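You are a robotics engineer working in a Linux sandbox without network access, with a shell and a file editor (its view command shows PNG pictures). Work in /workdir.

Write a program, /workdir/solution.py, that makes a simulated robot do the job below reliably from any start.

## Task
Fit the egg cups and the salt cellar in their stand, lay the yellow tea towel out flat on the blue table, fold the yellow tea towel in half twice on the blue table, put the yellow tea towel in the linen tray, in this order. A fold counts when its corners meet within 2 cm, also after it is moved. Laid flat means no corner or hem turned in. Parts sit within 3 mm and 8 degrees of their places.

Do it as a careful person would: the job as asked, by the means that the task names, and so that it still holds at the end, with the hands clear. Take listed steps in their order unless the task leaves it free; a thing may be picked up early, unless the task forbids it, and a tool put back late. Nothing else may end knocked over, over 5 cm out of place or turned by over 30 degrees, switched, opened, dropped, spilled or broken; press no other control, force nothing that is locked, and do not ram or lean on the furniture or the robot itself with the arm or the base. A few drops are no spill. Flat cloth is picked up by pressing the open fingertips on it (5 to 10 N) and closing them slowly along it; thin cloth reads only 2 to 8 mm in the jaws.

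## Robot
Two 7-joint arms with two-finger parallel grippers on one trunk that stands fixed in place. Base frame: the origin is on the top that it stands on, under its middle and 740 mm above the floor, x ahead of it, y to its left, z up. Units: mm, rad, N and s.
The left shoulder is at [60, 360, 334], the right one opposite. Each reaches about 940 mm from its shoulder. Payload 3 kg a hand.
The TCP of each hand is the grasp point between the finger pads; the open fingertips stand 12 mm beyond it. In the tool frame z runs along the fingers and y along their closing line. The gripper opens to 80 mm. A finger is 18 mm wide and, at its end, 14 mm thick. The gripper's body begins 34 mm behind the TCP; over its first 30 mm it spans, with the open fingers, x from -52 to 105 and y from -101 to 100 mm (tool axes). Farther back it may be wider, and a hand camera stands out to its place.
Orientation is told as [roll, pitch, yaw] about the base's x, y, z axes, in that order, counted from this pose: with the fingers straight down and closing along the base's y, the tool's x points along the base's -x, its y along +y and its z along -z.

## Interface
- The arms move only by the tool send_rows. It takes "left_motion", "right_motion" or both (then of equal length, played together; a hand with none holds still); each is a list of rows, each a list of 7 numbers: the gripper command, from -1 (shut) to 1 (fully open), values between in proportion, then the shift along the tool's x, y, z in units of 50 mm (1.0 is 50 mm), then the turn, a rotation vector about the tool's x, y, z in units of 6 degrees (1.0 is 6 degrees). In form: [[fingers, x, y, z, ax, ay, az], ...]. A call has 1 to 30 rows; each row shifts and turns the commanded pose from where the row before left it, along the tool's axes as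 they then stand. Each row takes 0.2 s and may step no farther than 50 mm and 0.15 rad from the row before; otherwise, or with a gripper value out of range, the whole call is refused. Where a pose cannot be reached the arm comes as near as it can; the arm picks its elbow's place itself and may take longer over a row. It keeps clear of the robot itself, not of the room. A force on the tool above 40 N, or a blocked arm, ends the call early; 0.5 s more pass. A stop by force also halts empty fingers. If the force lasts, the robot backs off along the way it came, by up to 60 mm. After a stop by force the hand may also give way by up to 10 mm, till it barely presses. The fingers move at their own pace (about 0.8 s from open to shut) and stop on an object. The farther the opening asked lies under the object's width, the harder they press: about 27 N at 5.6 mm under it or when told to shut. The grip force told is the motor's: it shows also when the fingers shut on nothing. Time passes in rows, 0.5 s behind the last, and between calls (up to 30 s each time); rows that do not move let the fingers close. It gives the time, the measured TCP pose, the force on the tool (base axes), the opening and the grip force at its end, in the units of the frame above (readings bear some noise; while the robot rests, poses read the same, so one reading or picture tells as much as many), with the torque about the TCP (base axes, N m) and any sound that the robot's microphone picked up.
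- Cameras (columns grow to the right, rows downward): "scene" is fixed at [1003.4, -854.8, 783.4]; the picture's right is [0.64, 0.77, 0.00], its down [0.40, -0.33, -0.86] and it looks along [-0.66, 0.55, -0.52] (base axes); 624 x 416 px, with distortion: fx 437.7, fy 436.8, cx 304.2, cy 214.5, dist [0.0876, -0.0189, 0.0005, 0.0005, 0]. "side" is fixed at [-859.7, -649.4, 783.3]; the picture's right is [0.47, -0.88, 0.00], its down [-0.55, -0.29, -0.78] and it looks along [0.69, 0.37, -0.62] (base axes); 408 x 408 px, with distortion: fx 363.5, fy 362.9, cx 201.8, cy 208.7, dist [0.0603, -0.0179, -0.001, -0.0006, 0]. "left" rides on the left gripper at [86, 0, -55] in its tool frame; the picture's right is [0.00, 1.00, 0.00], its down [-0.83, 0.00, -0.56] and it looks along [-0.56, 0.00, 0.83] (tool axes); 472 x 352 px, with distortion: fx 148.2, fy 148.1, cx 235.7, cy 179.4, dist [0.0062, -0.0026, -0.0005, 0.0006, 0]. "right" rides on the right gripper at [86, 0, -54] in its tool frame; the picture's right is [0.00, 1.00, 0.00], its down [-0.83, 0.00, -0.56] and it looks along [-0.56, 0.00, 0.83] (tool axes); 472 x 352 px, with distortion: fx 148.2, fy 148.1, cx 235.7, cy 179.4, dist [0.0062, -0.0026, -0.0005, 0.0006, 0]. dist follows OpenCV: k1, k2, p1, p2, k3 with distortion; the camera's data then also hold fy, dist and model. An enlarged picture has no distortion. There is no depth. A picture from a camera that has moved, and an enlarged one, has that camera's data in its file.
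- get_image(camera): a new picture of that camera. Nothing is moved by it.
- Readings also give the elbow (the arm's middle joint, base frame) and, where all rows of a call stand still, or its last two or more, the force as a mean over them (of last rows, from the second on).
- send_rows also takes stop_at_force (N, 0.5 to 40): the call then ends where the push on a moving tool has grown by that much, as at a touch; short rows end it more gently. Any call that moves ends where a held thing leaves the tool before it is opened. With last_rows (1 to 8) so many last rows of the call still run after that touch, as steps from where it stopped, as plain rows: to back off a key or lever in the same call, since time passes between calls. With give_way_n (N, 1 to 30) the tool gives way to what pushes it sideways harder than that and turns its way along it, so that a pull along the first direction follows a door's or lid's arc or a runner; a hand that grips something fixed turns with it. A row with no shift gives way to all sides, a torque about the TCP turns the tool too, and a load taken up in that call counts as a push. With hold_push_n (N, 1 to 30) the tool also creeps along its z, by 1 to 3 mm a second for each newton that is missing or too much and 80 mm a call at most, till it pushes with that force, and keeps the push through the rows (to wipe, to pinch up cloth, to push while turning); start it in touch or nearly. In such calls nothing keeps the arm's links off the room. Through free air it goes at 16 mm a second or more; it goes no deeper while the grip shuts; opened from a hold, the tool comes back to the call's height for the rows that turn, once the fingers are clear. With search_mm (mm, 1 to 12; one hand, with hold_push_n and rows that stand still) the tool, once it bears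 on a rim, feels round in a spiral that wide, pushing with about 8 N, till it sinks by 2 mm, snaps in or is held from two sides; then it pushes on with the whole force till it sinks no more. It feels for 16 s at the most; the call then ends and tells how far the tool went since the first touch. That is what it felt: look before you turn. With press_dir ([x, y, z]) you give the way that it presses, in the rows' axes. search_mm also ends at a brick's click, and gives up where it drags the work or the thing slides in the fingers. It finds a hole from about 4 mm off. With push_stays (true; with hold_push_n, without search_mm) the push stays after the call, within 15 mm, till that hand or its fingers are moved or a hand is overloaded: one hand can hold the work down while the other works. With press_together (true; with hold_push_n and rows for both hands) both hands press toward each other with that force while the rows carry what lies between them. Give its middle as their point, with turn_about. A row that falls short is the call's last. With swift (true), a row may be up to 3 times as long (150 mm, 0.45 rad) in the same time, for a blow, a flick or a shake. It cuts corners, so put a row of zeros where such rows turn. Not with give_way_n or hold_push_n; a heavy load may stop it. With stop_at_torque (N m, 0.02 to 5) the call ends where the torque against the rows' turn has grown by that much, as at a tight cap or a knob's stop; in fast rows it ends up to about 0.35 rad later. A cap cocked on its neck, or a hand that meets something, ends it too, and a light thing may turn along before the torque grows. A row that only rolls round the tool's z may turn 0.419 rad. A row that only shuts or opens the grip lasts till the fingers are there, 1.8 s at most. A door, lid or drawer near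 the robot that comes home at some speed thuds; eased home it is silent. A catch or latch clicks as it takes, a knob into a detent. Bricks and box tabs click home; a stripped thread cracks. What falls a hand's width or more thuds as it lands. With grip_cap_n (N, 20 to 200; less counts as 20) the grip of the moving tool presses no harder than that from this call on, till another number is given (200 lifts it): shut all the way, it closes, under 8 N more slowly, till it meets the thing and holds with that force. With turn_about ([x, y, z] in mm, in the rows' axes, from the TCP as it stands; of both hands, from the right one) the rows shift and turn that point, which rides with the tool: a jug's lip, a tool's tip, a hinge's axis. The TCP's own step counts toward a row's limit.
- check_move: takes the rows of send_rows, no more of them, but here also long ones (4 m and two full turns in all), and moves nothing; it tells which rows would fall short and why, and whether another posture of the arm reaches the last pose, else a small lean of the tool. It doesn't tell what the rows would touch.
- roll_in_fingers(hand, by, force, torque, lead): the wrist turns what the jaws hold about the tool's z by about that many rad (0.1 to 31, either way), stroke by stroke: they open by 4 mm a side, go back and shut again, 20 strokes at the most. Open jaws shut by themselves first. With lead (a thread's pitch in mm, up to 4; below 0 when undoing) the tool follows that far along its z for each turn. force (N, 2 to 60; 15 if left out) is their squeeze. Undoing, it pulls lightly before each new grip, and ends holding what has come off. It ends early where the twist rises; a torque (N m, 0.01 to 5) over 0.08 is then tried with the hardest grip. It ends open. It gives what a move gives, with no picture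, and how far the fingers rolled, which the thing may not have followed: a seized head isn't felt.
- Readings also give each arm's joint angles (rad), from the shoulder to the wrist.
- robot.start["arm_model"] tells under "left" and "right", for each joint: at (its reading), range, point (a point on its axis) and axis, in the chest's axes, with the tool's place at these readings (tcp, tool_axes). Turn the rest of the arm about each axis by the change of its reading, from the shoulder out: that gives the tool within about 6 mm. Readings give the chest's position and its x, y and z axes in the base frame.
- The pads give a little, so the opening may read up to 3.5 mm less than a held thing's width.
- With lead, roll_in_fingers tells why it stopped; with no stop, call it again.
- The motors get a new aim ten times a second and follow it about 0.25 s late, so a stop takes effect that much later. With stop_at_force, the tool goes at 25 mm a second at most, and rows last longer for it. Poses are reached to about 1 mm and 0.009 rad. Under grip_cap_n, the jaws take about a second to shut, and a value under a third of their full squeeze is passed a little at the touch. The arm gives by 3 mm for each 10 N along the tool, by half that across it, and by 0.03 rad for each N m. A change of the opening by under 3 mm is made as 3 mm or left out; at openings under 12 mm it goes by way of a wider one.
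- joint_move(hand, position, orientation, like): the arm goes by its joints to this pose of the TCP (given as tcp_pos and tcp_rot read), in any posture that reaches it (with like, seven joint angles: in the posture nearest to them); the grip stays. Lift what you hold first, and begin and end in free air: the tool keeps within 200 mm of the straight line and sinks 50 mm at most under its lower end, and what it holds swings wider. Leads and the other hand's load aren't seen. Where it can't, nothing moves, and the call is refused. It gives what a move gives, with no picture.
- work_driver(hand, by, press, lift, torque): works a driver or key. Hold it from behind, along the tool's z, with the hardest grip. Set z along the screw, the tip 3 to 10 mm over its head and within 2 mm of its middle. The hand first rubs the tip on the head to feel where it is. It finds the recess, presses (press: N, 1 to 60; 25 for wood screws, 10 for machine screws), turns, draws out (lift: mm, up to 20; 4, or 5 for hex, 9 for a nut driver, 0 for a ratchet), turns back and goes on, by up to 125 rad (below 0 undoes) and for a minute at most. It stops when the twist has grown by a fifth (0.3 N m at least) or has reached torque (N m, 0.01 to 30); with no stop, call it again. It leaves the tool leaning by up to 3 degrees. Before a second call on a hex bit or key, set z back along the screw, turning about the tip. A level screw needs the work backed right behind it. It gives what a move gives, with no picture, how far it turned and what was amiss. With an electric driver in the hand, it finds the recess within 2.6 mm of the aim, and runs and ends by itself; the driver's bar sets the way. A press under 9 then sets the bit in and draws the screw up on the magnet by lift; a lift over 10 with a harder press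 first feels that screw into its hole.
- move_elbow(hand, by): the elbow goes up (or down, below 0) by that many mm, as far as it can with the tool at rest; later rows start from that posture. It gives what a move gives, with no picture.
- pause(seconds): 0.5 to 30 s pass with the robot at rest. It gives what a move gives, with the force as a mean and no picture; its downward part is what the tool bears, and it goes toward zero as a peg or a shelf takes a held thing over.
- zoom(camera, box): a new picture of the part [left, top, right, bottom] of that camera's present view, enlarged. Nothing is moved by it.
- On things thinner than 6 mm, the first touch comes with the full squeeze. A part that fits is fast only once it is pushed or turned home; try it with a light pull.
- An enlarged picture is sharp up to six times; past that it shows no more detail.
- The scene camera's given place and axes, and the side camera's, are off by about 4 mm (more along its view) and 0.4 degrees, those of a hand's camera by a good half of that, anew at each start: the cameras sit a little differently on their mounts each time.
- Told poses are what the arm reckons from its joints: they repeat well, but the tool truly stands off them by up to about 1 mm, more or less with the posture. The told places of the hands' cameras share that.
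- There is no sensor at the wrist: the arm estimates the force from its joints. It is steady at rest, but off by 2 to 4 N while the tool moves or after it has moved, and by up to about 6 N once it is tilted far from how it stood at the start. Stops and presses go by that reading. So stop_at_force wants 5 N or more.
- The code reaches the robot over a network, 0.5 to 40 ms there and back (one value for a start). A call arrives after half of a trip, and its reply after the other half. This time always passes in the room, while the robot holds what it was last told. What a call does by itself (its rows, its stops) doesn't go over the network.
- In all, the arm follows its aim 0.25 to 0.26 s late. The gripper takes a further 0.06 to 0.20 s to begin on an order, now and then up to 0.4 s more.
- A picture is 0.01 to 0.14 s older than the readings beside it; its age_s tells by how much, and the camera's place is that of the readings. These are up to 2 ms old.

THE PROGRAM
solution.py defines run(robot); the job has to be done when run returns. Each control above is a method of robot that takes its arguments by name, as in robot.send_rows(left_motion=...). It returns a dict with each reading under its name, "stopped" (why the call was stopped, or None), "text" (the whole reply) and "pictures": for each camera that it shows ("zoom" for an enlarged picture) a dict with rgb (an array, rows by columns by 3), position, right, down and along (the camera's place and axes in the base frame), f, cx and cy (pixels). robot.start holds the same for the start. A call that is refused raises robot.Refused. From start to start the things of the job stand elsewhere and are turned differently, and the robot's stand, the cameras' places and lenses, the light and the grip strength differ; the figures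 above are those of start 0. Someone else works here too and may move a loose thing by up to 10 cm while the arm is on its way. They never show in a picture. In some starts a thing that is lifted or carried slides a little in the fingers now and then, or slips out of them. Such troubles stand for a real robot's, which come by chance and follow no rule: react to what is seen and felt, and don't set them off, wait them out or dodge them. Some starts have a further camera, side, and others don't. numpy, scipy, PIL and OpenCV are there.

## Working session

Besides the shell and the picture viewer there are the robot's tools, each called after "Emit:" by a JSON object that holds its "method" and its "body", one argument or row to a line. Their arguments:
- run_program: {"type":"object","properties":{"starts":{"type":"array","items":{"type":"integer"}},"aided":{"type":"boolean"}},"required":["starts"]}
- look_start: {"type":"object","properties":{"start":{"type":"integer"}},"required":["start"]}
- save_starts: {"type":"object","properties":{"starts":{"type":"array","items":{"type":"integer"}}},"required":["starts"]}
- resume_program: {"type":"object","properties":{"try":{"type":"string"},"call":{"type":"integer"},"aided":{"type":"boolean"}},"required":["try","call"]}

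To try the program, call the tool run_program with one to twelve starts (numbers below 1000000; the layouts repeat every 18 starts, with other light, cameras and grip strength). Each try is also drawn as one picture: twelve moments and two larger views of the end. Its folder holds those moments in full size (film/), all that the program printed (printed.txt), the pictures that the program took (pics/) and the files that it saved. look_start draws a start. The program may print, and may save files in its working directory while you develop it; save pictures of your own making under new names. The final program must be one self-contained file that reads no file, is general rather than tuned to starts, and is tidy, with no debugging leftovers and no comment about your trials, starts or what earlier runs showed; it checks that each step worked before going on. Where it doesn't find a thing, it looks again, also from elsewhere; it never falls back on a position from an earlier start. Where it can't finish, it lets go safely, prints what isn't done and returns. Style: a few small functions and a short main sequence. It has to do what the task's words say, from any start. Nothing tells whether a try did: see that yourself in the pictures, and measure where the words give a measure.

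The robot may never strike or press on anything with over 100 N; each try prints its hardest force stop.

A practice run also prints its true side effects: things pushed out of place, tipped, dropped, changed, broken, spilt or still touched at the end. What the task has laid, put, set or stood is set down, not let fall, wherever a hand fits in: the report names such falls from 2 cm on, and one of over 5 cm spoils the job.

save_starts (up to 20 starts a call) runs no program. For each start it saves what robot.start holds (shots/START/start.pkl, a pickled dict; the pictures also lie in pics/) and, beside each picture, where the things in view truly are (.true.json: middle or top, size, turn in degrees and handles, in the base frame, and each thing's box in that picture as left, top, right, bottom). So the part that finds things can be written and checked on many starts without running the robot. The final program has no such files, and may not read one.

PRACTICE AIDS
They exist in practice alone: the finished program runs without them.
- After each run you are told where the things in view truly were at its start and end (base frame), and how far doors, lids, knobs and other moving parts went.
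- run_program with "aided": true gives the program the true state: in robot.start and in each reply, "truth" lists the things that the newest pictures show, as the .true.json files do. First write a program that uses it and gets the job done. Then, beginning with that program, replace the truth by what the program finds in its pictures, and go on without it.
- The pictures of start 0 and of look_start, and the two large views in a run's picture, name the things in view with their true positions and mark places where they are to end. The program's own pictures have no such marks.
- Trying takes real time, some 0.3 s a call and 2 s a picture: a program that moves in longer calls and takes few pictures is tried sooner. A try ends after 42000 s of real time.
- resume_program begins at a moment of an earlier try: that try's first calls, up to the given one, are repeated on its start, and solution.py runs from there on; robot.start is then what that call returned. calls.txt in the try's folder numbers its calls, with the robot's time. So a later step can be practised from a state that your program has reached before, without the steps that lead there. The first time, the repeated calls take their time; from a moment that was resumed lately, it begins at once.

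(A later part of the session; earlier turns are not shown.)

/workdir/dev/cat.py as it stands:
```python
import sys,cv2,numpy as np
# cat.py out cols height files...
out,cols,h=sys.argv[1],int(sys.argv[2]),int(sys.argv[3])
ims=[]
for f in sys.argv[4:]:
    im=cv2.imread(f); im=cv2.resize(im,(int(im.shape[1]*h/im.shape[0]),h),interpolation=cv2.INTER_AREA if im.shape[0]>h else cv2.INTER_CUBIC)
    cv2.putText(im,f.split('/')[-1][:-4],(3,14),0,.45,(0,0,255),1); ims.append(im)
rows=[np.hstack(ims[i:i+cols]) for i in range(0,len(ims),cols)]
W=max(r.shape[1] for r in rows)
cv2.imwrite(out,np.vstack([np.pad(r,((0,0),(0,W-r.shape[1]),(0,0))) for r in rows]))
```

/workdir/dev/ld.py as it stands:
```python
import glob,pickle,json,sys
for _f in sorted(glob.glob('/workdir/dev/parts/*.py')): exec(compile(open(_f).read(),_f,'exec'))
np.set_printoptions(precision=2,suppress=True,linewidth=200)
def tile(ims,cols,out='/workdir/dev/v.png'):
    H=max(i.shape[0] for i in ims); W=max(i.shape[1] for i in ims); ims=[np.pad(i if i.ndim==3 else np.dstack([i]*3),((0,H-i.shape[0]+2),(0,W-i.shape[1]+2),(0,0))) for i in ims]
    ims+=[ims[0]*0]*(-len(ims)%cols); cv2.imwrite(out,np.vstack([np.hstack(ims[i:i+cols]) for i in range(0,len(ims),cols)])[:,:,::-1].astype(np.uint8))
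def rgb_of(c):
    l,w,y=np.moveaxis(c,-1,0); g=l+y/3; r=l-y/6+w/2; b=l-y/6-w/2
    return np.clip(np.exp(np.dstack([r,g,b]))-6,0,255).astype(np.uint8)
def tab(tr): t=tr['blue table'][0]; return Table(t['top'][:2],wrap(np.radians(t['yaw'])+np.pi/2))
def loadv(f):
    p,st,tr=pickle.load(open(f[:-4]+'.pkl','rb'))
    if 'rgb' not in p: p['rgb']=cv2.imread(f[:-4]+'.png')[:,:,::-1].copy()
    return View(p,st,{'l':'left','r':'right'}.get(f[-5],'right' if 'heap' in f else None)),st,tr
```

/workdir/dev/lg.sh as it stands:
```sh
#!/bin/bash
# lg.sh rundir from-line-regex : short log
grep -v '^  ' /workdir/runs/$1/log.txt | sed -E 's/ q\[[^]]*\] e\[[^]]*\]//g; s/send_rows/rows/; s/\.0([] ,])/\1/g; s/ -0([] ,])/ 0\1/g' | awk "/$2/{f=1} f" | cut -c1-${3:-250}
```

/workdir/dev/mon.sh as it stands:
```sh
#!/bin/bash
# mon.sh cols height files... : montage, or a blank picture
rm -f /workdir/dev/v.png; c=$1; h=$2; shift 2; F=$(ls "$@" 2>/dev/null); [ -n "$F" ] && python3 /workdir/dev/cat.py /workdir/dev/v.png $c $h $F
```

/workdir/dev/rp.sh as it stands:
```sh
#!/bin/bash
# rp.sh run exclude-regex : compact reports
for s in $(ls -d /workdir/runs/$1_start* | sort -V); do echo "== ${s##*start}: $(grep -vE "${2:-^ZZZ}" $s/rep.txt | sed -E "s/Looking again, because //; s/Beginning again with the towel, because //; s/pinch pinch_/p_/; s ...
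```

Emit:
{"method": "run_program", "body": {
  "starts": [126,127,128,129,130,131,137,139,140,141,142,143],
  "aided": true
}}

```text
start 126: the program ran to its end; ended at 694 s after 406 calls; force stops 1, the hardest at 40 N; side effects: none; picture: runs/046_start126/film.png
truly, at the start (base frame, mm): egg cup stand middle [225.0, -326.0, 8.0], turned -30.0 degrees; banded egg cup middle [159.0, -10.0, 26.0], turned -59.0 degrees; banded egg cup middle [192.0, -157.0, 26.0], turned -21.0 degrees; banded egg cup middle [43.0, -106.0, 26.0], turned 57.0 degrees; banded egg cup middle [66.0, -198.0, 26.0], turned 20.0 degrees; blue salt cellar middle [386.0, -87.0, 35.0], turned 143.0 degrees; yellow tea towel middle [-385.0, -485.0, 20.0], its own corners [[-231.0, -452.0, 1.0], [-343.0, -502.0, 1.0], [-403.0, -473.0, 42.0], [-399.0, -640.0, 1.0]], 25% lying open; blue table top [290.0, 134.0, 0.0], turned -135.0 degrees; linen tray inside top [587.0, 361.0, 5.0], turned -141.0 degrees
truly, at the end (base frame, mm): egg cup stand middle [261.0, -322.0, 8.0], turned -25.0 degrees; banded egg cup middle [315.0, -303.0, 34.0], turned 1.0 degrees; banded egg cup middle [209.0, -341.0, 34.0], turned 39.0 degrees; banded egg cup middle [281.0, -375.0, 34.0], turned 117.0 degrees; banded egg cup middle [242.0, -268.0, 34.0], turned 20.0 degrees; blue salt cellar middle [262.0, -322.0, 43.0], turned 98.0 degrees; yellow tea towel middle [447.0, 47.0, 3.0], its own corners [[188.0, 9.0, 10.0], [450.0, -200.0, 11.0], [634.0, 0.0, 17.0], [408.0, 257.0, 4.0]], 60% lying open; blue table top [290.0, 134.0, 0.0], turned -135.0 degrees; linen tray inside top [593.0, 367.0, 5.0], turned -141.0 degrees; linen tray middle [593.0, 367.0, 15.0], turned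 39.0 degrees

start 127: the program ran to its end; ended at 492 s after 297 calls; force stops 0; side effects: none; picture: runs/046_start127/film.png
truly, at the start (base frame, mm): egg cup stand middle [152.0, -247.0, 8.0], turned 134.0 degrees; banded egg cup middle [134.0, -64.0, 26.0], turned 173.0 degrees; banded egg cup middle [257.0, -70.0, 26.0], turned 146.0 degrees; banded egg cup middle [-112.0, -57.0, 26.0], turned 88.0 degrees; banded egg cup middle [199.0, -130.0, 26.0], turned -33.0 degrees; blue salt cellar middle [321.0, -13.0, 35.0], turned 46.0 degrees; yellow tea towel middle [-373.0, -388.0, 23.0], its own corners [[-220.0, -369.0, 1.0], [-332.0, -409.0, 1.0], [-423.0, -331.0, 35.0], [-418.0, -529.0, 1.0]], 22% lying open; blue table top [290.0, 205.0, 0.0], turned -135.0 degrees; linen tray inside top [610.0, 409.0, 5.0], turned -145.0 degrees
truly, at the end (base frame, mm): egg cup stand middle [223.0, -245.0, 8.0], turned 130.0 degrees; banded egg cup middle [218.0, -303.0, 34.0], turned -157.0 degrees; banded egg cup middle [166.0, -240.0, 34.0], turned -140.0 degrees; banded egg cup middle [279.0, -250.0, 34.0], turned -122.0 degrees; banded egg cup middle [228.0, -189.0, 34.0], turned -78.0 degrees; blue salt cellar middle [222.0, -245.0, 43.0], turned 106.0 degrees; yellow tea towel middle [-373.0, -388.0, 23.0], its own corners [[-220.0, -369.0, 1.0], [-332.0, -409.0, 1.0], [-423.0, -331.0, 35.0], [-418.0, -529.0, 1.0]], 22% lying open; blue table top [290.0, 205.0, 0.0], turned -135.0 degrees; linen tray inside top [613.0, 410.0, 5.0], turned -146.0 degrees; linen tray middle [613.0, 410.0, 15.0], turned 34.0 degrees

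start 128: the program ran to its end; ended at 204 s after 147 calls; force stops 0; side effects: none; picture: runs/046_start128/film.png
truly, at the start (base frame, mm): egg cup stand middle [474.0, -502.0, 8.0], turned 95.0 degrees; banded egg cup middle [326.0, -532.0, 26.0], turned 41.0 degrees; banded egg cup middle [531.0, -319.0, 26.0], turned 13.0 degrees; banded egg cup middle [199.0, -373.0, 26.0], turned -37.0 degrees; banded egg cup middle [390.0, -382.0, 26.0], turned -21.0 degrees; blue salt cellar middle [168.0, -447.0, 35.0], turned 1.0 degrees; yellow tea towel middle [144.0, -906.0, 22.0], its own corners [[250.0, -788.0, 1.0], [199.0, -888.0, 1.0], [-10.0, -908.0, 1.0], [239.0, -1020.0, 1.0]], 25% lying open; blue table top [210.0, -100.0, 0.0], turned -90.0 degrees; linen tray inside top [361.0, 365.0, 5.0], turned -89.0 degrees; plastic plant pot middle [-85.0, -910.0, 60.0], turned -90.0 degrees; succulent middle [-85.0, -570.0, 53.0], turned 160.0 degrees
truly, at the end (base frame, mm): egg cup stand middle [475.0, -502.0, 8.0], turned 94.0 degrees; banded egg cup middle [439.0, -546.0, 34.0], turned 41.0 degrees; banded egg cup middle [512.0, -458.0, 34.0], turned -18.0 degrees; banded egg cup middle [517.0, -538.0, 34.0], turned -37.0 degrees; banded egg cup middle [432.0, -465.0, 34.0], turned -20.0 degrees; blue salt cellar middle [168.0, -447.0, 35.0], turned 1.0 degrees; yellow tea towel middle [144.0, -906.0, 22.0], its own corners [[250.0, -788.0, 1.0], [199.0, -888.0, 1.0], [-10.0, -908.0, 1.0], [239.0, -1020.0, 1.0]], 25% lying open; blue table top [210.0, -100.0, 0.0], turned -90.0 degrees; linen tray inside top [361.0, 365.0, 5.0], turned -89.0 degrees; linen tray middle [361.0, 365.0, 15.0], turned 91.0 degrees

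start 129: the program ran to its end; ended at 515 s after 310 calls; force stops 0; side effects: none; picture: runs/046_start129/film.png
truly, at the start (base frame, mm): egg cup stand middle [196.0, -264.0, 8.0], turned -122.0 degrees; banded egg cup middle [80.0, -86.0, 26.0], turned -86.0 degrees; banded egg cup middle [395.0, -122.0, 26.0], turned -156.0 degrees; banded egg cup middle [12.0, -182.0, 26.0], turned -101.0 degrees; banded egg cup middle [59.0, 126.0, 26.0], turned -52.0 degrees; blue salt cellar middle [435.0, -20.0, 35.0], turned 14.0 degrees; yellow tea towel middle [-367.0, -291.0, 21.0], its own corners [[-206.0, -278.0, 1.0], [-303.0, -321.0, 1.0], [-397.0, -253.0, 31.0], [-420.0, -398.0, 1.0]], 22% lying open; blue table top [290.0, 205.0, 0.0], turned -135.0 degrees; linen tray inside top [590.0, 429.0, 5.0], turned -141.0 degrees
truly, at the end (base frame, mm): egg cup stand middle [223.0, -236.0, 8.0], turned -129.0 degrees; banded egg cup middle [168.0, -242.0, 34.0], turned 4.0 degrees; banded egg cup middle [229.0, -293.0, 34.0], turned 174.0 degrees; banded egg cup middle [218.0, -180.0, 34.0], turned -131.0 degrees; banded egg cup middle [279.0, -231.0, 34.0], turned 103.0 degrees; blue salt cellar middle [222.0, -236.0, 43.0], turned 59.0 degrees; yellow tea towel middle [438.0, 210.0, 17.0], its own corners [[414.0, 239.0, 2.0], [337.0, 114.0, 4.0], [418.0, 186.0, 2.0], [411.0, 237.0, 20.0]], 20% lying open; blue table top [290.0, 205.0, 0.0], turned -135.0 degrees; linen tray inside top [600.0, 427.0, 5.0], turned -140.0 degrees; linen tray middle [600.0, 427.0, 15.0], turned 40.0 degrees

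start 130: the program ran to its end; ended at 791 s after 506 calls; force stops 15, the hardest at 68 N; side effects: none; picture: runs/046_start130/film.png
truly, at the start (base frame, mm): egg cup stand middle [448.0, -540.0, 8.0], turned 171.0 degrees; banded egg cup middle [360.0, -305.0, 26.0], turned 86.0 degrees; banded egg cup middle [415.0, -403.0, 26.0], turned -15.0 degrees; banded egg cup middle [208.0, -534.0, 26.0], turned -10.0 degrees; banded egg cup middle [297.0, -440.0, 26.0], turned 79.0 degrees; blue salt cellar middle [549.0, -406.0, 35.0], turned -147.0 degrees; yellow tea towel middle [132.0, -913.0, 24.0], its own corners [[234.0, -806.0, 1.0], [176.0, -894.0, 1.0], [94.0, -921.0, 41.0], [207.0, -1033.0, 1.0]], 21% lying open; blue table top [210.0, -100.0, 0.0], turned -90.0 degrees; linen tray inside top [362.0, 209.0, 5.0], turned -102.0 degrees; linen tray middle [362.0, 209.0, 15.0], turned 78.0 degrees
truly, at the end (base frame, mm): egg cup stand middle [449.0, -541.0, 8.0], turned 171.0 degrees; banded egg cup middle [483.0, -586.0, 34.0], turned 26.0 degrees; banded egg cup middle [416.0, -495.0, 34.0], turned -15.0 degrees; banded egg cup middle [494.0, -507.0, 34.0], turned -69.0 degrees; banded egg cup middle [404.0, -574.0, 34.0], turned -56.0 degrees; blue salt cellar middle [449.0, -541.0, 43.0], turned -132.0 degrees; yellow tea towel middle [406.0, -60.0, 6.0], its own corners [[582.0, -277.0, 4.0], [233.0, -265.0, 5.0], [225.0, 95.0, 1.0], [546.0, 61.0, 10.0]], 64% lying open; blue table top [210.0, -100.0, 0.0], turned -90.0 degrees; linen tray inside top [364.0, 220.0, 5.0], turned -102.0 degrees; linen tray middle [364.0, 220.0, 15.0], turned 78.0 degrees

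start 131: the program ran to its end; ended at 402 s after 269 calls; force stops 0; side effects: none; picture: runs/046_start131/film.png
truly, at the start (base frame, mm): egg cup stand middle [236.0, -296.0, 8.0], turned -54.0 degrees; banded egg cup middle [-79.0, -190.0, 26.0], turned 78.0 degrees; banded egg cup middle [120.0, -208.0, 26.0], turned -65.0 degrees; banded egg cup middle [291.0, -156.0, 26.0], turned 69.0 degrees; banded egg cup middle [9.0, -153.0, 26.0], turned 153.0 degrees; blue salt cellar middle [151.0, 100.0, 35.0], turned -172.0 degrees; yellow tea towel middle [-337.0, -369.0, 19.0], its own corners [[-174.0, -391.0, 1.0], [-298.0, -404.0, 1.0], [-361.0, -320.0, 13.0], [-448.0, -516.0, 1.0]], 27% lying open; blue table top [290.0, 134.0, 0.0], turned -135.0 degrees; linen tray inside top [637.0, 301.0, 5.0], turned -150.0 degrees
truly, at the end (base frame, mm): egg cup stand middle [256.0, -294.0, 8.0], turned -50.0 degrees; banded egg cup middle [313.0, -299.0, 34.0], turned 18.0 degrees; banded egg cup middle [250.0, -350.0, 34.0], turned -140.0 degrees; banded egg cup middle [200.0, -288.0, 34.0], turned 143.0 degrees; banded egg cup middle [262.0, -237.0, 34.0], turned -177.0 degrees; blue salt cellar middle [256.0, -294.0, 43.0], turned -142.0 degrees; yellow tea towel middle [-337.0, -369.0, 19.0], its own corners [[-174.0, -391.0, 1.0], [-298.0, -404.0, 1.0], [-361.0, -320.0, 13.0], [-448.0, -516.0, 1.0]], 27% lying open; blue table top [290.0, 134.0, 0.0], turned -135.0 degrees; linen tray inside top [639.0, 300.0, 5.0], turned -150.0 degrees; linen tray middle [639.0, 300.0, 15.0], turned 30.0 degrees

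start 137: the program ran to its end; ended at 356 s after 233 calls; force stops 1, the hardest at 74 N; side effects: none; picture: runs/046_start137/film.png
truly, at the start (base frame, mm): egg cup stand middle [462.0, -538.0, 8.0], turned -145.0 degrees; banded egg cup middle [256.0, -485.0, 26.0], turned -128.0 degrees; banded egg cup middle [444.0, -392.0, 26.0], turned 14.0 degrees; banded egg cup middle [203.0, -582.0, 26.0], turned -81.0 degrees; banded egg cup middle [348.0, -382.0, 26.0], turned -123.0 degrees; blue salt cellar middle [420.0, -237.0, 35.0], turned -22.0 degrees; yellow tea towel middle [122.0, -973.0, 22.0], its own corners [[242.0, -857.0, 1.0], [174.0, -943.0, 1.0], [38.0, -947.0, 32.0], [136.0, -1111.0, 3.0]], 25% lying open; blue table top [210.0, -100.0, 0.0], turned -90.0 degrees; linen tray inside top [342.0, 300.0, 5.0], turned -84.0 degrees
truly, at the end (base frame, mm): egg cup stand middle [462.0, -538.0, 8.0], turned -144.0 degrees; banded egg cup middle [453.0, -594.0, 34.0], turned 91.0 degrees; banded egg cup middle [407.0, -529.0, 34.0], turned 14.0 degrees; banded egg cup middle [518.0, -547.0, 34.0], turned -171.0 degrees; banded egg cup middle [472.0, -482.0, 34.0], turned 103.0 degrees; blue salt cellar middle [461.0, -538.0, 43.0], turned -22.0 degrees; yellow tea towel middle [371.0, 99.0, 20.0], its own corners [[475.0, -77.0, 3.0], [393.0, 131.0, 1.0], [371.0, 190.0, 29.0], [408.0, 185.0, 1.0]], 18% lying open; blue table top [210.0, -100.0, 0.0], turned -90.0 degrees; linen tray inside top [341.0, 308.0, 5.0], turned -83.0 degrees; linen tray middle [341.0, 308.0, 15.0], turned 97.0 degrees

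start 139: the program ran to its end; ended at 523 s after 343 calls; force stops 3, the hardest at 54 N; side effects: none; picture: runs/046_start139/film.png
truly, at the start (base frame, mm): egg cup stand middle [510.0, -509.0, 8.0], turned -166.0 degrees; banded egg cup middle [175.0, -593.0, 26.0], turned 159.0 degrees; banded egg cup middle [462.0, -260.0, 26.0], turned 62.0 degrees; banded egg cup middle [235.0, -393.0, 26.0], turned 125.0 degrees; banded egg cup middle [363.0, -316.0, 26.0], turned 142.0 degrees; blue salt cellar middle [332.0, -459.0, 35.0], turned -106.0 degrees; yellow tea towel middle [178.0, -908.0, 21.0], its own corners [[311.0, -830.0, 1.0], [238.0, -905.0, 1.0], [114.0, -849.0, 3.0], [222.0, -1005.0, 12.0]], 21% lying open; blue table top [210.0, -100.0, 0.0], turned -90.0 degrees; linen tray inside top [366.0, 241.0, 5.0], turned -113.0 degrees; plastic plant pot middle [-85.0, -910.0, 60.0], turned -90.0 degrees; succulent middle [-85.0, -570.0, 53.0], turned 160.0 degrees
truly, at the end (base frame, mm): egg cup stand middle [510.0, -509.0, 8.0], turned -167.0 degrees; banded egg cup middle [559.0, -539.0, 34.0], turned 72.0 degrees; banded egg cup middle [481.0, -558.0, 34.0], turned 16.0 degrees; banded egg cup middle [540.0, -461.0, 34.0], turned -115.0 degrees; banded egg cup middle [463.0, -479.0, 34.0], turned -7.0 degrees; blue salt cellar middle [511.0, -510.0, 43.0], turned 75.0 degrees; yellow tea towel middle [401.0, -226.0, 18.0], its own corners [[377.0, -325.0, 1.0], [387.0, -268.0, 31.0], [495.0, -108.0, 1.0], [404.0, -89.0, 1.0]], 19% lying open; blue table top [210.0, -100.0, 0.0], turned -90.0 degrees; linen tray inside top [370.0, 250.0, 5.0], turned -114.0 degrees; linen tray middle [370.0, 250.0, 15.0],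 turned 66.0 degrees

start 140: the program ran to its end; ended at 382 s after 267 calls; force stops 10, the hardest at 55 N; side effects: none; picture: runs/046_start140/film.png
truly, at the start (base frame, mm): egg cup stand middle [163.0, -253.0, 8.0], turned -125.0 degrees; banded egg cup middle [288.0, -32.0, 26.0], turned -55.0 degrees; banded egg cup middle [89.0, -93.0, 26.0], turned -158.0 degrees; banded egg cup middle [394.0, -46.0, 26.0], turned 6.0 degrees; banded egg cup middle [182.0, -29.0, 26.0], turned 96.0 degrees; blue salt cellar middle [267.0, -172.0, 35.0], turned -117.0 degrees; yellow tea towel middle [-315.0, -339.0, 22.0], its own corners [[-151.0, -333.0, 1.0], [-260.0, -350.0, 1.0], [-354.0, -285.0, 61.0], [-396.0, -459.0, 1.0]], 27% lying open; blue table top [290.0, 205.0, 0.0], turned -135.0 degrees; linen tray inside top [599.0, 414.0, 5.0], turned -135.0 degrees
truly, at the end (base frame, mm): egg cup stand middle [271.0, -194.0, 8.0], turned -138.0 degrees; banded egg cup middle [215.0, -191.0, 34.0], turned -67.0 degrees; banded egg cup middle [328.0, -197.0, 34.0], turned -69.0 degrees; banded egg cup middle [275.0, -138.0, 34.0], turned 5.0 degrees; banded egg cup middle [268.0, -251.0, 34.0], turned 94.0 degrees; blue salt cellar middle [271.0, -194.0, 43.0], turned -117.0 degrees; yellow tea towel middle [-315.0, -339.0, 22.0], its own corners [[-151.0, -333.0, 1.0], [-260.0, -350.0, 1.0], [-354.0, -285.0, 61.0], [-396.0, -459.0, 1.0]], 27% lying open; blue table top [290.0, 205.0, 0.0], turned -135.0 degrees; linen tray inside top [603.0, 417.0, 5.0], turned -135.0 degrees; linen tray middle [603.0, 417.0, 15.0], turned 45.0 degrees

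start 141: the program ran to its end; ended at 383 s after 252 calls; force stops 0; side effects: none; picture: runs/046_start141/film.png
truly, at the start (base frame, mm): egg cup stand middle [229.0, -333.0, 8.0], turned -137.0 degrees; banded egg cup middle [286.0, -151.0, 26.0], turned -118.0 degrees; banded egg cup middle [176.0, -215.0, 26.0], turned -69.0 degrees; banded egg cup middle [39.0, -206.0, 26.0], turned -26.0 degrees; banded egg cup middle [118.0, -86.0, 26.0], turned 120.0 degrees; blue salt cellar middle [236.0, -97.0, 35.0], turned -122.0 degrees; yellow tea towel middle [-356.0, -396.0, 19.0], its own corners [[-192.0, -381.0, 1.0], [-316.0, -413.0, 1.0], [-401.0, -326.0, 28.0], [-402.0, -518.0, 1.0]], 25% lying open; blue table top [290.0, 134.0, 0.0], turned -135.0 degrees; linen tray inside top [634.0, 391.0, 5.0], turned -118.0 degrees
truly, at the end (base frame, mm): egg cup stand middle [268.0, -327.0, 8.0], turned -138.0 degrees; banded egg cup middle [265.0, -382.0, 34.0], turned -43.0 degrees; banded egg cup middle [212.0, -323.0, 34.0], turned -25.0 degrees; banded egg cup middle [271.0, -270.0, 34.0], turned -12.0 degrees; banded egg cup middle [325.0, -329.0, 34.0], turned -105.0 degrees; blue salt cellar middle [268.0, -327.0, 43.0], turned -46.0 degrees; yellow tea towel middle [-356.0, -396.0, 19.0], its own corners [[-192.0, -381.0, 1.0], [-316.0, -413.0, 1.0], [-401.0, -326.0, 28.0], [-402.0, -518.0, 1.0]], 25% lying open; blue table top [290.0, 134.0, 0.0], turned -135.0 degrees; linen tray inside top [638.0, 397.0, 5.0], turned -118.0 degrees; linen tray middle [638.0, 397.0, 15.0], turned 62.0 degrees

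start 142: the program ran to its end; ended at 432 s after 287 calls; force stops 3, the hardest at 73 N; side effects: none; picture: runs/046_start142/film.png
truly, at the start (base frame, mm): egg cup stand middle [461.0, -503.0, 8.0], turned 31.0 degrees; banded egg cup middle [311.0, -471.0, 26.0], turned 83.0 degrees; banded egg cup middle [411.0, -274.0, 26.0], turned 111.0 degrees; banded egg cup middle [423.0, -354.0, 26.0], turned 3.0 degrees; banded egg cup middle [283.0, -612.0, 26.0], turned -121.0 degrees; blue salt cellar middle [233.0, -483.0, 35.0], turned 138.0 degrees; yellow tea towel middle [137.0, -923.0, 20.0], its own corners [[226.0, -788.0, 1.0], [184.0, -901.0, 1.0], [105.0, -944.0, 56.0], [217.0, -1034.0, 1.0]], 24% lying open; blue table top [210.0, -100.0, 0.0], turned -90.0 degrees; linen tray inside top [308.0, 264.0, 5.0], turned -93.0 degrees; plastic plant pot middle [-85.0, -910.0, 60.0], turned -90.0 degrees; succulent middle [-85.0, -570.0, 53.0], turned 160.0 degrees
truly, at the end (base frame, mm): egg cup stand middle [461.0, -503.0, 8.0], turned 31.0 degrees; banded egg cup middle [406.0, -489.0, 34.0], turned -172.0 degrees; banded egg cup middle [517.0, -518.0, 34.0], turned 95.0 degrees; banded egg cup middle [474.0, -448.0, 34.0], turned 48.0 degrees; banded egg cup middle [446.0, -558.0, 34.0], turned 73.0 degrees; blue salt cellar middle [461.0, -503.0, 43.0], turned 123.0 degrees; yellow tea towel middle [541.0, 22.0, -48.0], its own corners [[620.0, 3.0, -288.0], [603.0, 124.0, -145.0], [273.0, 11.0, 3.0], [596.0, 38.0, -1.0]], 20% lying open; blue table top [210.0, -100.0, 0.0], turned -90.0 degrees; linen tray inside top [310.0, 273.0, 5.0], turned -93.0 degrees; linen tray middle [310.0, 273.0, 15.0], turned 87.0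 degrees

start 143: the program ran to its end; ended at 622 s after 395 calls; force stops 4, the hardest at 67 N; side effects: drying towel on the floor; picture: runs/046_start143/film.png
truly, at the start (base frame, mm): egg cup stand middle [476.0, -464.0, 8.0], turned -90.0 degrees; banded egg cup middle [506.0, -339.0, 26.0], turned -14.0 degrees; banded egg cup middle [367.0, -621.0, 26.0], turned 52.0 degrees; banded egg cup middle [314.0, -390.0, 26.0], turned -150.0 degrees; banded egg cup middle [307.0, -513.0, 26.0], turned 140.0 degrees; blue salt cellar middle [437.0, -288.0, 35.0], turned 122.0 degrees; yellow tea towel middle [177.0, -988.0, 21.0], its own corners [[272.0, -851.0, 1.0], [219.0, -975.0, 1.0], [109.0, -975.0, 14.0], [237.0, -988.0, 6.0]], 19% lying open; blue table top [210.0, -100.0, 0.0], turned -90.0 degrees; linen tray inside top [372.0, 280.0, 5.0], turned -65.0 degrees
truly, at the end (base frame, mm): egg cup stand middle [476.0, -464.0, 8.0], turned -90.0 degrees; banded egg cup middle [437.0, -424.0, 34.0], turned -29.0 degrees; banded egg cup middle [516.0, -506.0, 34.0], turned 37.0 degrees; banded egg cup middle [516.0, -424.0, 34.0], turned 134.0 degrees; banded egg cup middle [436.0, -504.0, 34.0], turned -100.0 degrees; blue salt cellar middle [476.0, -465.0, 43.0], turned 120.0 degrees; yellow tea towel middle [660.0, -161.0, -730.0], its own corners [[478.0, -224.0, -731.0], [626.0, -17.0, -715.0], [652.0, 26.0, -731.0], [521.0, -279.0, -739.0]], 32% lying open; blue table top [210.0, -100.0, 0.0], turned -90.0 degrees; linen tray inside top [369.0, 284.0, 5.0], turned -64.0 degrees; linen tray middle [369.0, 284.0, 15.0], turned 116.0 degrees
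```

```bash
cd /workdir/dev; ./rp.sh 046 '^seat|^set_down|^survey|^tray|^intray' 100 | sed -E 's/stopped in row [0-9]+ //g; s/the force on the tool passed its limit at/LIM/g; s/ \(the readings[^;]*//g; s/The job is not done:[^;]*;//' | cut -c1-1500
```

```text
== 126: p_fetch r3.1;sv #180 0.34 top 62 [344,70,385,107] A0.34 [135,369,172,394]  tip17 err [104,75,23,16];p_tip l3.1;p_tip r2.9;span 585;p_tip l6.5;p_tip r2.3;span 422;P#234 the hands do not hold the long edge of the towel;sv #250 0.27 top 47 [258,96,414,270] A0.28 [482,66,504,108]  tip39 err [66,23,39,76];p_tip l3.1;p_tip r3.4;span 585;p_tip l0.0;p_tip l2.6;span 465;!40 N  #306 lay_out;sv #312 0.9 top 26 [489,321,504,305] A0.95 [460,339,506,334] mis26 tip16 err [24,13,17,20];p_corners l2.1 r0.0;sv #324 0.89 top 25 [493,317,495,306] A0.93 [467,336,501,327] mis24 tip17 err [21,15,21,19];p_corners l2.3 r2.9;span 496;sv #343 0.97 top 9 [516,347,487,345] A0.96 [513,324,512,326] mis14 tip4 err [5,27,28,5];p_corners l2.9 r2.9;span 496;sv #363 0.96 top 13 [503,325,505,346] A1.01 [498,357,514,340] mis6 tip12 err [8,9,12,13];cam [-1.7,0.9] [-0.1,0.1];mid err [3.8,-9.0] [-9.2,2.5];p_middle l0.0 r2.9;sv #385 0.91 top 32 [492,334,454,349] A0.97 [486,359,471,345] mis18 tip10 err [7,7,13,11];FOLD1 [492,454,334,349,590,575];P#385 the towel cannot be picked up by its middle;P#401 END #405 0.6 top 25 [332,335,272,342] [332,272,335,342,446,459] t 693;
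== 127: P#29 the stand is no longer where it was;P#103 no arm can get at an egg cup;P#217 the tray cannot be brought to its place;P#267 the tray cannot be brought to its place;P#290 END #294 0.22 top 81 [255,119,125,201] [255,125,119,201,209,148] t 491;
== 128: P#121 no arm can get at the salt cellar;P#123 no arm can get at the salt cellar;P#127 no arm can get at the salt cellar;P#131 no arm can get at the salt cellar;P#133 no arm can get at the salt cellar;P#135 no arm can get at the salt cellar;P#139 no arm can get at the salt cellar;P#143 END #147 0.25 top 76 [232,112,210,273] [232,210,112,273,286,138] t 204;
== 129: P#118 the arm cannot bring the salt cellar to its place;P#143 a hand cannot get to its place;P#168 a hand cannot get to its place;p_fetch r3.4;sv #243 0.28 top 48 [452,106,392,121] A0.25 [69,428,129,425]  tip17 err [74,27,100,16];p_tip l2.3;P#255 the towel is not to be seen;sv #271 0.18 top 71 [235,109,162,17] A0.19 [277,167,279,66]  tip29 err [56,171,22,52];p_tip l11.5;P#284 the towel is not to be seen;P#302 END #306 0.2 top 60 [18,147,108,55] [18,108,147,55,53,144] t 514;
== 130: p_fetch r3.4;sv #163 0.39 top 46 [361,85,361,101] A0.37 [137,403,175,412]  tip32 err [154,32,142,55];p_tip l2.9;p_tip r2.6;span 579;p_tip l2.9;p_tip r0.8;p_tip r2.9;span 482;!53 N  #230 lay_out;sv #237 0.9 top 25 [502,307,508,304] A0.94 [493,325,511,325] mis13 tip14 err [10,20,10,10];p_corners l0.0 r2.3;sv #251 0.88 top 17 [497,295,510,304] A0.92 [503,320,507,315] mis18 tip17 err [5,21,11,13];p_corners l0.8 r2.9;sv #266 0.86 top 21 [493,285,513,294] A0.91 [506,316,500,310] mis21 tip17 err [10,24,16,15];p_corners l0.0 r3.1;sv #279 0.84 top 29 [489,277,509,291] A0.88 [503,316,489,289] mis31 tip21 err [14,23,20,17];p_corners l0.0 r2.6;sv #293 0.83 top 30 [493,244,508,293] A0.87 [499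,318,512,276] mis41 tip15 err [12,25,10,22];P#293 the corners of the towel cannot be picked up;sv #307 0.83 top 30 [493,244,508,293] A0.87 [500,318,512,276] mis41 tip15 err [12,25,10,22];p_tip l0.8;p_tip l2.6;p_tip r2.9;span 585;!47 N  #354 pinch_tip;p_tip l2.3;span 484;!59 N  #365 lay_out;sv #372 0.96 top 13 [510,350,504,331] A1.01 [505,337,516,352] mis8 tip9 err [7,15,3,1];p_corners l2.9 r2.9;span 496;sv #394 0.98 top 12 [494,345,513,350] A0.99 [517,336,511,340] mis9 tip4 err [4,23,7,1];!68 N  #400 pinch_corners;!40 N  #401 pinch_corners;!56 N  #402 pinch_corners;p_corners l0.0 r0.0;sv #408 0.99 top 12 [499,346,514,350] A1.01 [518,336,515,346] mis9 tip3 err [5,22,3,1];!49 N  #413 pinch_corners;!50 N  #414 pinch_corners;!48 N  #415 pinch_corners;p_corners l1.8 r0.0;sv #422 0.98 top 15 [502,34
== 131: P#199 the tray cannot be brought to its place;P#249 the tray cannot be brought to its place;P#263 END #267 0.27 top 67 [301,125,106,215] [301,106,125,215,200,187] t 401;
== 137: P#51 the part is not in the fingers;P#117 the salt cellar is no longer where it was;p_fetch r2.8;sv #164 0.37 top 70 [325,65,358,136] A0.35 [139,353,194,343]  tip28 err [57,58,135,68];p_tip l2.8;p_tip r2.1;P#186 the towel slipped out of the fingers;sv #202 0.17 top 72 [250,229,67,61] A0.16 [244,141,240,85]  tip29 err [102,18,34,67];!74 N  #206 pinch_tip;P#206 (left hand): LIM 74 N;P#223 END #227 0.18 top 67 [270,224,69,47] [270,69,224,47,288,56] t 356;
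== 139: p_fetch r4.8;sv #165 0.34 top 66 [350,70,376,106] A0.33 [127,399,132,404]  tip50 err [100,61,85,6];p_tip l2.7;p_tip r3.9;span 474;span 495;sv #204 0.72 top 22 [514,159,464,352] A0.75 [540,334,509,178]  tip23 err [13,14,23,162];P#204 the towel does not lie flat;sv #226 0.72 top 22 [514,159,464,352] A0.75 [540,335,509,178]  tip23 err [12,15,23,162];p_tip l2.4;p_tip r1.8;span 585;!51 N  #262 pinch_tip;p_tip l0.0;!54 N  #273 pinch_tip;!51 N  #275 pinch_tip;p_tip l2.7;P#280 the towel slipped out of the fingers;P#332 END #336 0.19 top 62 [238,65,195,93] [238,195,65,93,247,182] t 523;
== 140: P#28 the stand is no longer where it was;!40 N  #160 slide_tray;!40 N  #169 slide_tray;!51 N  #178 slide_tray;!49 N  #187 slide_tray;!47 N  #196 slide_tray;P#198 the tray cannot be brought to its place;!55 N  #210 slide_tray;!49 N  #219 slide_tray;!51 N  #228 slide_tray;!48 N  #237 slide_tray;!52 N  #246 slide_tray;P#248 the tray cannot be brought to its place;P#262 END #266 0.27 top 75 [276,110,129,189] [276,129,110,189,217,174] t 382;
== 141: P#109 the part is not in the fingers;P#184 the tray cannot be brought to its place;P#234 the tray cannot be brought to its place;P#248 END #252 0.25 top 68 [251,128,125,194] [251,125,128,194,218,136] t 382;
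== 142: P#123 the salt cellar is no longer where it was;p_fetch r7.3;sv #166 0.26 top 67 [300,122,324,142] A0.29 [156,290,176,340]  tip28 err [65,41,14,26];p_tip l3.1;p_tip r2.6;span 585;!40 N  #203 pinch_tip;p_tip l2.9;p_tip r0.9;span 496;!73 N  #229 lay_out;sv #235 0.27 top 27 [241,169,398,328] A0.24 [55,346,182,360]  tip23 err [24,24,58,53];P#235 the towel does not lie flat;sv #249 0.27 top 27 [241,169,398,328] A0.24 [55,346,182,360]  tip23 err [24,23,59,53];!40 N  #253 pinch_tip;P#253 (left hand): LIM 40 N;P#278 END #282 0.2 top 30 [290,188,379,324] [290,379,188,324,453,168] t 432;
== 143: P#27 an egg cup is no longer where it was;P#58 an egg cup is no longer where it was;P#105 an egg cup is no longer where it was;p_fetch r3.2;sv #169 0.34 top 59 [391,96,365,103] A0.32 [88,416,128,416]  tip37 err [103,48,38,15];p_tip l3.1;p_tip r2.7;span 585;p_tip l2.6;p_tip r0.0;p_tip r2.7;span 460;sv #244 0.92 top 25 [504,351,458,319] A0.94 [474,344,503,343] mis17 tip14 err [19,17,8,10];p_corners l0.7 r0.0;sv #255 0.9 top 25 [501,343,458,310] A0.92 [475,314,502,336] mis24 tip21 err [20,18,6,9];p_corners l0.0 r2.6;sv #268 0.9 top 26 [497,344,460,315] A0.92 [477,315,502,340] mis21 tip21 err [20,15,6,8];p_corners l3.1 r2.7;span 461;sv #287 0.94 top 27 [494,310,505,345] A0.93 [507,319,508,316] mis21 tip19 err [5,33,2,7];!54 N  #293 pinch_corners;!53 N  #294 pinch_corners;!67 N  #295 pinch_corners;p_corners l1.9 r2.4;span 496;sv #311 0.99 top 11 [511,346,506,352] A1.02 [511,354,513,340] mis6 tip7 err [3,7,4,6];cam [-0.1,0.4] [2.2,1.0];mid err [-3.9,1.4] [-3.1,-3.6];p_middle l2.9 r2.4;sv #337 0.49 top 9 [14,352,6,349] A0.45 [358,219,358,216]  tip5 err [245,26,25,241];FOLD1 [14,6,352,349,358,343];FOLD2 [12,6,346,345,352,339] [[1,-176,-3],[-1,170,-3],[-1,176,-2],[1,-169,7]];P#345 a hand cannot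 get to its place;!66 N  #347 drop_towel;P#364 the towel is not to be seen;P#379 END #383 0.32 top -696 [70,255,53,332] [70,53,255,332,305,283] t 622;
```

```bash
cd /workdir/dev; for s in 127 131 140 141; do echo == $s; ./lg.sh 046_start$s '>> slide_tray' 150 | grep -vE '^>>|_see_tray' | sed -n 1,13p; done; echo; ./lg.sh 046_start128 '#119' 250 | sed -n 1,14p
```

```text
== 127
#172 joint_mov t 295.4 r [-30.5 -849.9 460.2 239.9 -0.1 0.2] F[0,0,2] w57.0/0.1 
#173 joint_mov t 296.3 l [120 370.3 349.9 -90.2 0.2 -0.1] F[0,-1,1] w34.3/0 
tray [82,370,-11] err [0.4,0.4,-0.6]
#175 joint_mov t 299 l [61.7 259 129.1 -10.6 0 0] F[1,-1,1] w34.3/0 
#176 rows t 300.5 l [61 259 51.9 -10.7 0 0] F[2,0,1] w31.5/0.1 
#177 rows t 302 l [61.2 258.9 29.1 -10.6 0 0] F[1,0,2] w31.5/0 
#178 rows t 303.1 l [61 258.6 28.9 -10.6 -0.1 0] F[0,-1,2] w3.9/27.7 
#179 rows t 306.8 l [180.5 416 27.3 -0.1 -0.4 -0.1] F[-20,-14,6] w4.1/27.7 
#180 rows t 308.6 l [180.9 416 27.3 -0.1 -0.4 -0.1] F[1,-1,2] w19.9/0.1 
#181 rows t 310.1 l [178.6 424.7 159.2 -0.1 -0.3 0] F[2,0,1] w19.9/0 
#182 joint_mov t 313.3 l [180 538.4 350 -105.3 0 0] F[0,-2,1] w19.9/0.1 
tray [178,527,0] err [-1.3,-4.2,-0.4]
#184 joint_mov t 316.7 l [176.6 414.3 129.2 -0.5 0.1 -0.1] F[3,-1,1] w19.9/0.1 
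== 131
#154 joint_mov t 216.4 r [-30.6 -849.7 460.1 239.9 0.1 0.1] F[-1,-1,0] w34.3/0 
#155 joint_mov t 217.3 l [121.2 362.9 349.5 -90.3 0 0.2] F[1,-1,-1] w34.3/0 
tray [121,363,-16] err [-5.6,1.5,-0.5]
#157 joint_mov t 220 l [90.1 254.3 128.3 -15.6 -0.2 -0.2] F[0,0,-1] w34.3/0 
#158 rows t 221.6 l [91.1 254.8 52.1 -15.6 -0.1 0.2] F[0,0,1] w31.1/0.1 
#159 rows t 223 l [91.3 255.3 29.5 -15.6 0 0.3] F[0,-1,-1] w31.1/0.1 
#160 rows t 224.2 l [91.2 255.1 29.3 -15.7 0 0.3] F[-1,-1,-1] w3.8/36 
#161 rows t 227.5 l [181.1 415.7 28.9 -0.2 -0.3 -0.2] F[-23,-13,3] w3.8/35.8 
#162 rows t 229.4 l [181.1 415.9 28.8 -0.2 -0.3 -0.1] F[1,2,0] w19.9/0.1 
#163 rows t 230.9 l [179.6 424.4 159.8 -0.1 -0.1 0.3] F[1,-1,-2] w19.9/0.2 
#164 joint_mov t 234.2 l [179.5 537.7 350.1 -105 -0.1 0.2] F[1,-1,-2] w19.9/0 
tray [178,526,0] err [-7.2,-5,-0.3]
#166 joint_mov t 237.7 l [177.4 412.8 129.2 -0.4 0.2 0.1] F[0,1,-1] w19.9/0 
== 140
#153 joint_mov t 211.9 r [-29.7 -849.7 460 239.9 -0.1 -0.1] F[0,-1,-1] w80.0/0 
#154 joint_mov t 212.7 l [119.9 357.5 349.5 -90 -0.1 -0.1] F[-1,0,0] w34.3/0.1 
tray [71,358,0] err [7.2,3.1,-0.4]
#156 joint_mov t 215.7 l [70.5 245 129.6 -0.3 0 0.2] F[0,0,-1] w34.3/0 
#157 rows t 217.3 l [71.5 244.5 51.8 -0.3 -0.1 0] F[-1,0,0] w31.4/0 
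#158 rows t 218.7 l [71.3 244.3 29 -0.3 0 0] F[0,1,0] w31.4/0 
#159 rows t 219.8 l [71.2 244 28.9 -0.2 -0.1 0] F[-1,0,0] w3.9/34.4 
#160 rows t 223.5 l [169.1 405.6 27.3 0.1 -0.3 -0.2] F[-2,-1,-1] w3.9/34 stopped in row 16 (left hand): the force on the tool passed its limit at 40 N
REP !40 N  #160 slide_tray
#161 rows t 224.8 l [169.1 405.6 27.2 0.1 -0.3 -0.2] F[-2,-1,-1] w19.9/0 
#162 rows t 226.3 l [168.7 405.7 156.7 0.1 -0.3 -0.2] F[-1,0,-1] w19.9/0 
#163 joint_mov t 229.6 l [180 537.7 350.1 -105.1 -0.1 0.3] F[0,0,-1] w19.9/0.1 
tray [168,518,0] err [8.3,-3.6,-0.3]
== 141
#139 joint_mov t 196.4 r [-29.7 -849.6 460.7 240 0 0.1] F[-1,0,0] w80.0/0.1 
#140 joint_mov t 197.3 l [119.9 425.7 350.1 -90 -0.1 0] F[0,-1,-1] w34.3/0 
tray [59,425,17] err [0.7,4.4,-0.4]
#142 joint_mov t 200.8 l [91.9 316.7 129.1 16.7 0 0] F[4,-1,1] w34.3/0.1 
#143 rows t 202.3 l [91.3 316.7 52.4 16.7 0 0] F[1,-1,1] w31.3/0 
#144 rows t 203.7 l [90.8 316.1 29.6 16.7 0 0] F[1,0,0] w31.3/0.1 
#145 rows t 204.8 l [90.8 316.5 29.4 16.7 -0.1 0] F[0,-2,0] w3.9/33.6 
#146 rows t 207.8 l [180.3 412.5 26.1 -0.2 -0.4 -0.3] F[-25,-16,2] w4.0/33.8 
#147 rows t 209.8 l [181 412.6 26.1 -0.1 -0.4 -0.2] F[-1,-1,-1] w19.9/0.1 
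#148 rows t 211.3 l [178.8 424.5 159.5 -0.1 0.2 0] F[1,-2,-1] w19.9/0.2 
#149 joint_mov t 214.6 l [180 538.3 350 -104.9 0 0.1] F[2,0,-2] w19.9/0 
tray [171,526,0] err [2.6,-2.2,-0.5]
#151 joint_mov t 218 l [170.2 412.6 128.9 -0.3 -0.1 -0.1] F[1,-2,0] w19.9/0 

#119 rows t 139.5 r [302.8 -432.5 132.8 -45.2 0.1 0.1] F[-1,1,0] w56.8/0 
>> refit_stand
#120 s31_refit_stand_r
refit [-1,2.7] 0.1
>> look_closely
#121 s32_look_closely_r
close [0.1,-2.8] [0.1,1.1]
REP seat #121 r p0 4 off 1 z34
>> move_part
>> choose_reaches
options [('r', np.float64(1.0), 18, 15, False)]
REP P#121 Looking again, because no arm can get at the salt cellar
>> survey_parts
>> travel
```

```bash
cd /workdir/dev; cat tv.py; ./lg.sh 046_start129 '#243' 130 | grep -vE '^>>' | sed -n 1,22p; ls ../runs/046_start129/*.png | tail -22 | xargs -n1 basename | tr '\n' ' '
```

```text
# tv.py run:start:from-to ... -> rectified top views of the surveys
exec(open('/workdir/dev/ld.py').read()); import re,util
ims=[]; step=float(sys.argv[2])
for a in sys.argv[3:]:
    r,s,rg=a.split(':'); R='/workdir/runs/%s_start%s/'%(r,s); ranges=[[int(x) for x in (q+'-'+q).split('-')[:2]] for q in rg.split(',')]; L=[(int(m[1]),m[2]) for m in re.finditer(r'^#(\d+) (s\d+_\S*_[lr])$',open(R+'log.txt').read(),re.M)]
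    T=tab({t['name']:[t] for t in util.truth(int(s)%18)}); groups=[]
    for n,f in L:
        if groups and groups[-1][-1][0]==n-1: groups[-1].append((n,f))
        else: groups.append([(n,f)])
    for G in groups:
        if not any(lo<=n<=hi for lo,hi in ranges for n,_ in G) or 'tray' in G[0][1] and 'load' not in G[0][1]: continue
        g=lattice((-60,-230),(400,430),step); tot=0; W=1e-12
        for n,f in G:
            V,st,tr=loadv(R+f+'.png'); P=lifted(T.at(g)); c,seen=V.sample(P); w=(seen*unit(V.position-P)[...,2]**30)[...,None]; tot=tot+w*rgb_of(c); W=W+w
        im=(tot/W).astype(np.uint8).copy(); C=np.array(tr['yellow tea towel'][0]['own_corners'])
        for j,p in enumerate(T.of(C)):
            q=tuple(((p-[-60,-230])/step)[::-1].astype(int).tolist()); cv2.circle(im,q,1,(255,0,0),-1); cv2.putText(im,'%d'%j,(q[0]+3,q[1]),0,.35,(255,0,0),1)
        cv2.putText(im,'%s #%d'%(s,G[-1][0]),(2,12),0,.45,(255,255,255),1); ims.append(im)
tile(ims,int(sys.argv[1])); print(len(ims))
#243 s53__r
REP sv #243 0.28 top 48 [452,106,392,121] A0.25 [69,428,129,425]  tip17 err [74,27,100,16]
corners [[-55,12,1],[19,88,1],[391,124,-116],[386,113,4]]
#244 rows t 402.3 r [230.5 -259.3 330.7 89.9 0.1 -16.1] F[3,-1,2] w79.9/0.1 
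#245 rows t 404.3 l [357.8 132.5 130.1 -133.9 0.1 0.1] F[-1,-1,0] w49.9/0 
#246 rows t 405 l [358.3 133 101.9 -133.7 0.2 0] F[0,0,0] w49.9/0 
#247 rows t 406.2 l [358.6 132.5 41.3 -133.7 0.2 0] F[-1,0,1] w49.9/0.1 
#248 rows t 407.7 l [358.6 133 16.6 -133.7 0.2 0] F[0,0,3] w49.8/0 
#249 rows t 416.4 l [358.8 133 16 -133.7 0.4 0.1] F[2,0,5] w2.6/4.3 
#250 rows t 417.5 l [358 133.1 52.9 -133.7 0.4 0.1] F[-2,1,-1] w2.3/4.2 
REP pinch pinch_tip l2.3
tip [372,148] err 24
#251 rows t 418.6 l [358.5 133.2 147.3 -133.7 -0.2 0.2] F[1,-2,0] w2.2/3.7 
#252 rows t 422.1 l [231.3 -40.8 667.1 -57.2 2.4 0.2] F[0,0,-2] w2.0/3.4 
#253 rows t 426.3 l [130.6 349.3 337.5 -57.2 0 0.2] F[0,1,0] w2.2/3.5 
#254 rows t 427.7 r [190.2 -113.9 300.7 90.1 0 -0.2] F[-2,0,2] w79.9/0.1 
#255 s54_hold_corners_r
REP P#255 Beginning again with the towel, because the towel is not to be seen
#256 rows t 431 l [128.4 350.3 43 -57.2 0 0.2] F[-1,0,-1] w2.0/2.6 
#257 rows t 432.1 l [128.4 350.3 42.9 -57.2 0 0.2] F[-1,0,-1] w40.0/0 r [190.3 -114 300.5 90.1 0 -0.2] F[-1,0,1] w39.8/0.2 
#258 rows t 433 l [128.6 349.6 127.7 -57.2 0 0.2] F[1,1,0] w40.0/0 
#259 rows t 433.7 l [128.7 349.9 128 -57.2 0 0.2] F[1,1,0] w40.0/0 r [190.2 -114 300.5 90.1 0 -0.2] F[-2,0,1] w39.8/0 
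s41_seat_part_l.png s42_refit_stand_l.png s43_look_closely_l.png s44_survey_parts_r.png s45_survey_parts_r.png s46_see_tray_l.png s47_see_tray_l.png s48_see_tray_l.png s49__l.png s50__r.png s51_fetch_towel_r.png s52__l.png s53__r.png s54_hold_corners_r.png s55_see_tray_l.png s56_see_tray_l.png s57__l.png s58__r.png s59_hold_corners_r.png s60_see_tray_l.png s61_see_tray_l.png s62_end_s.png 
```

```bash
cd /workdir/dev; R=../runs/046_start129; ./mon.sh 4 300 $R/s53*.png $R/s54*.png $R/s58*.png $R/s59*.png
```

```text
(no output)
```

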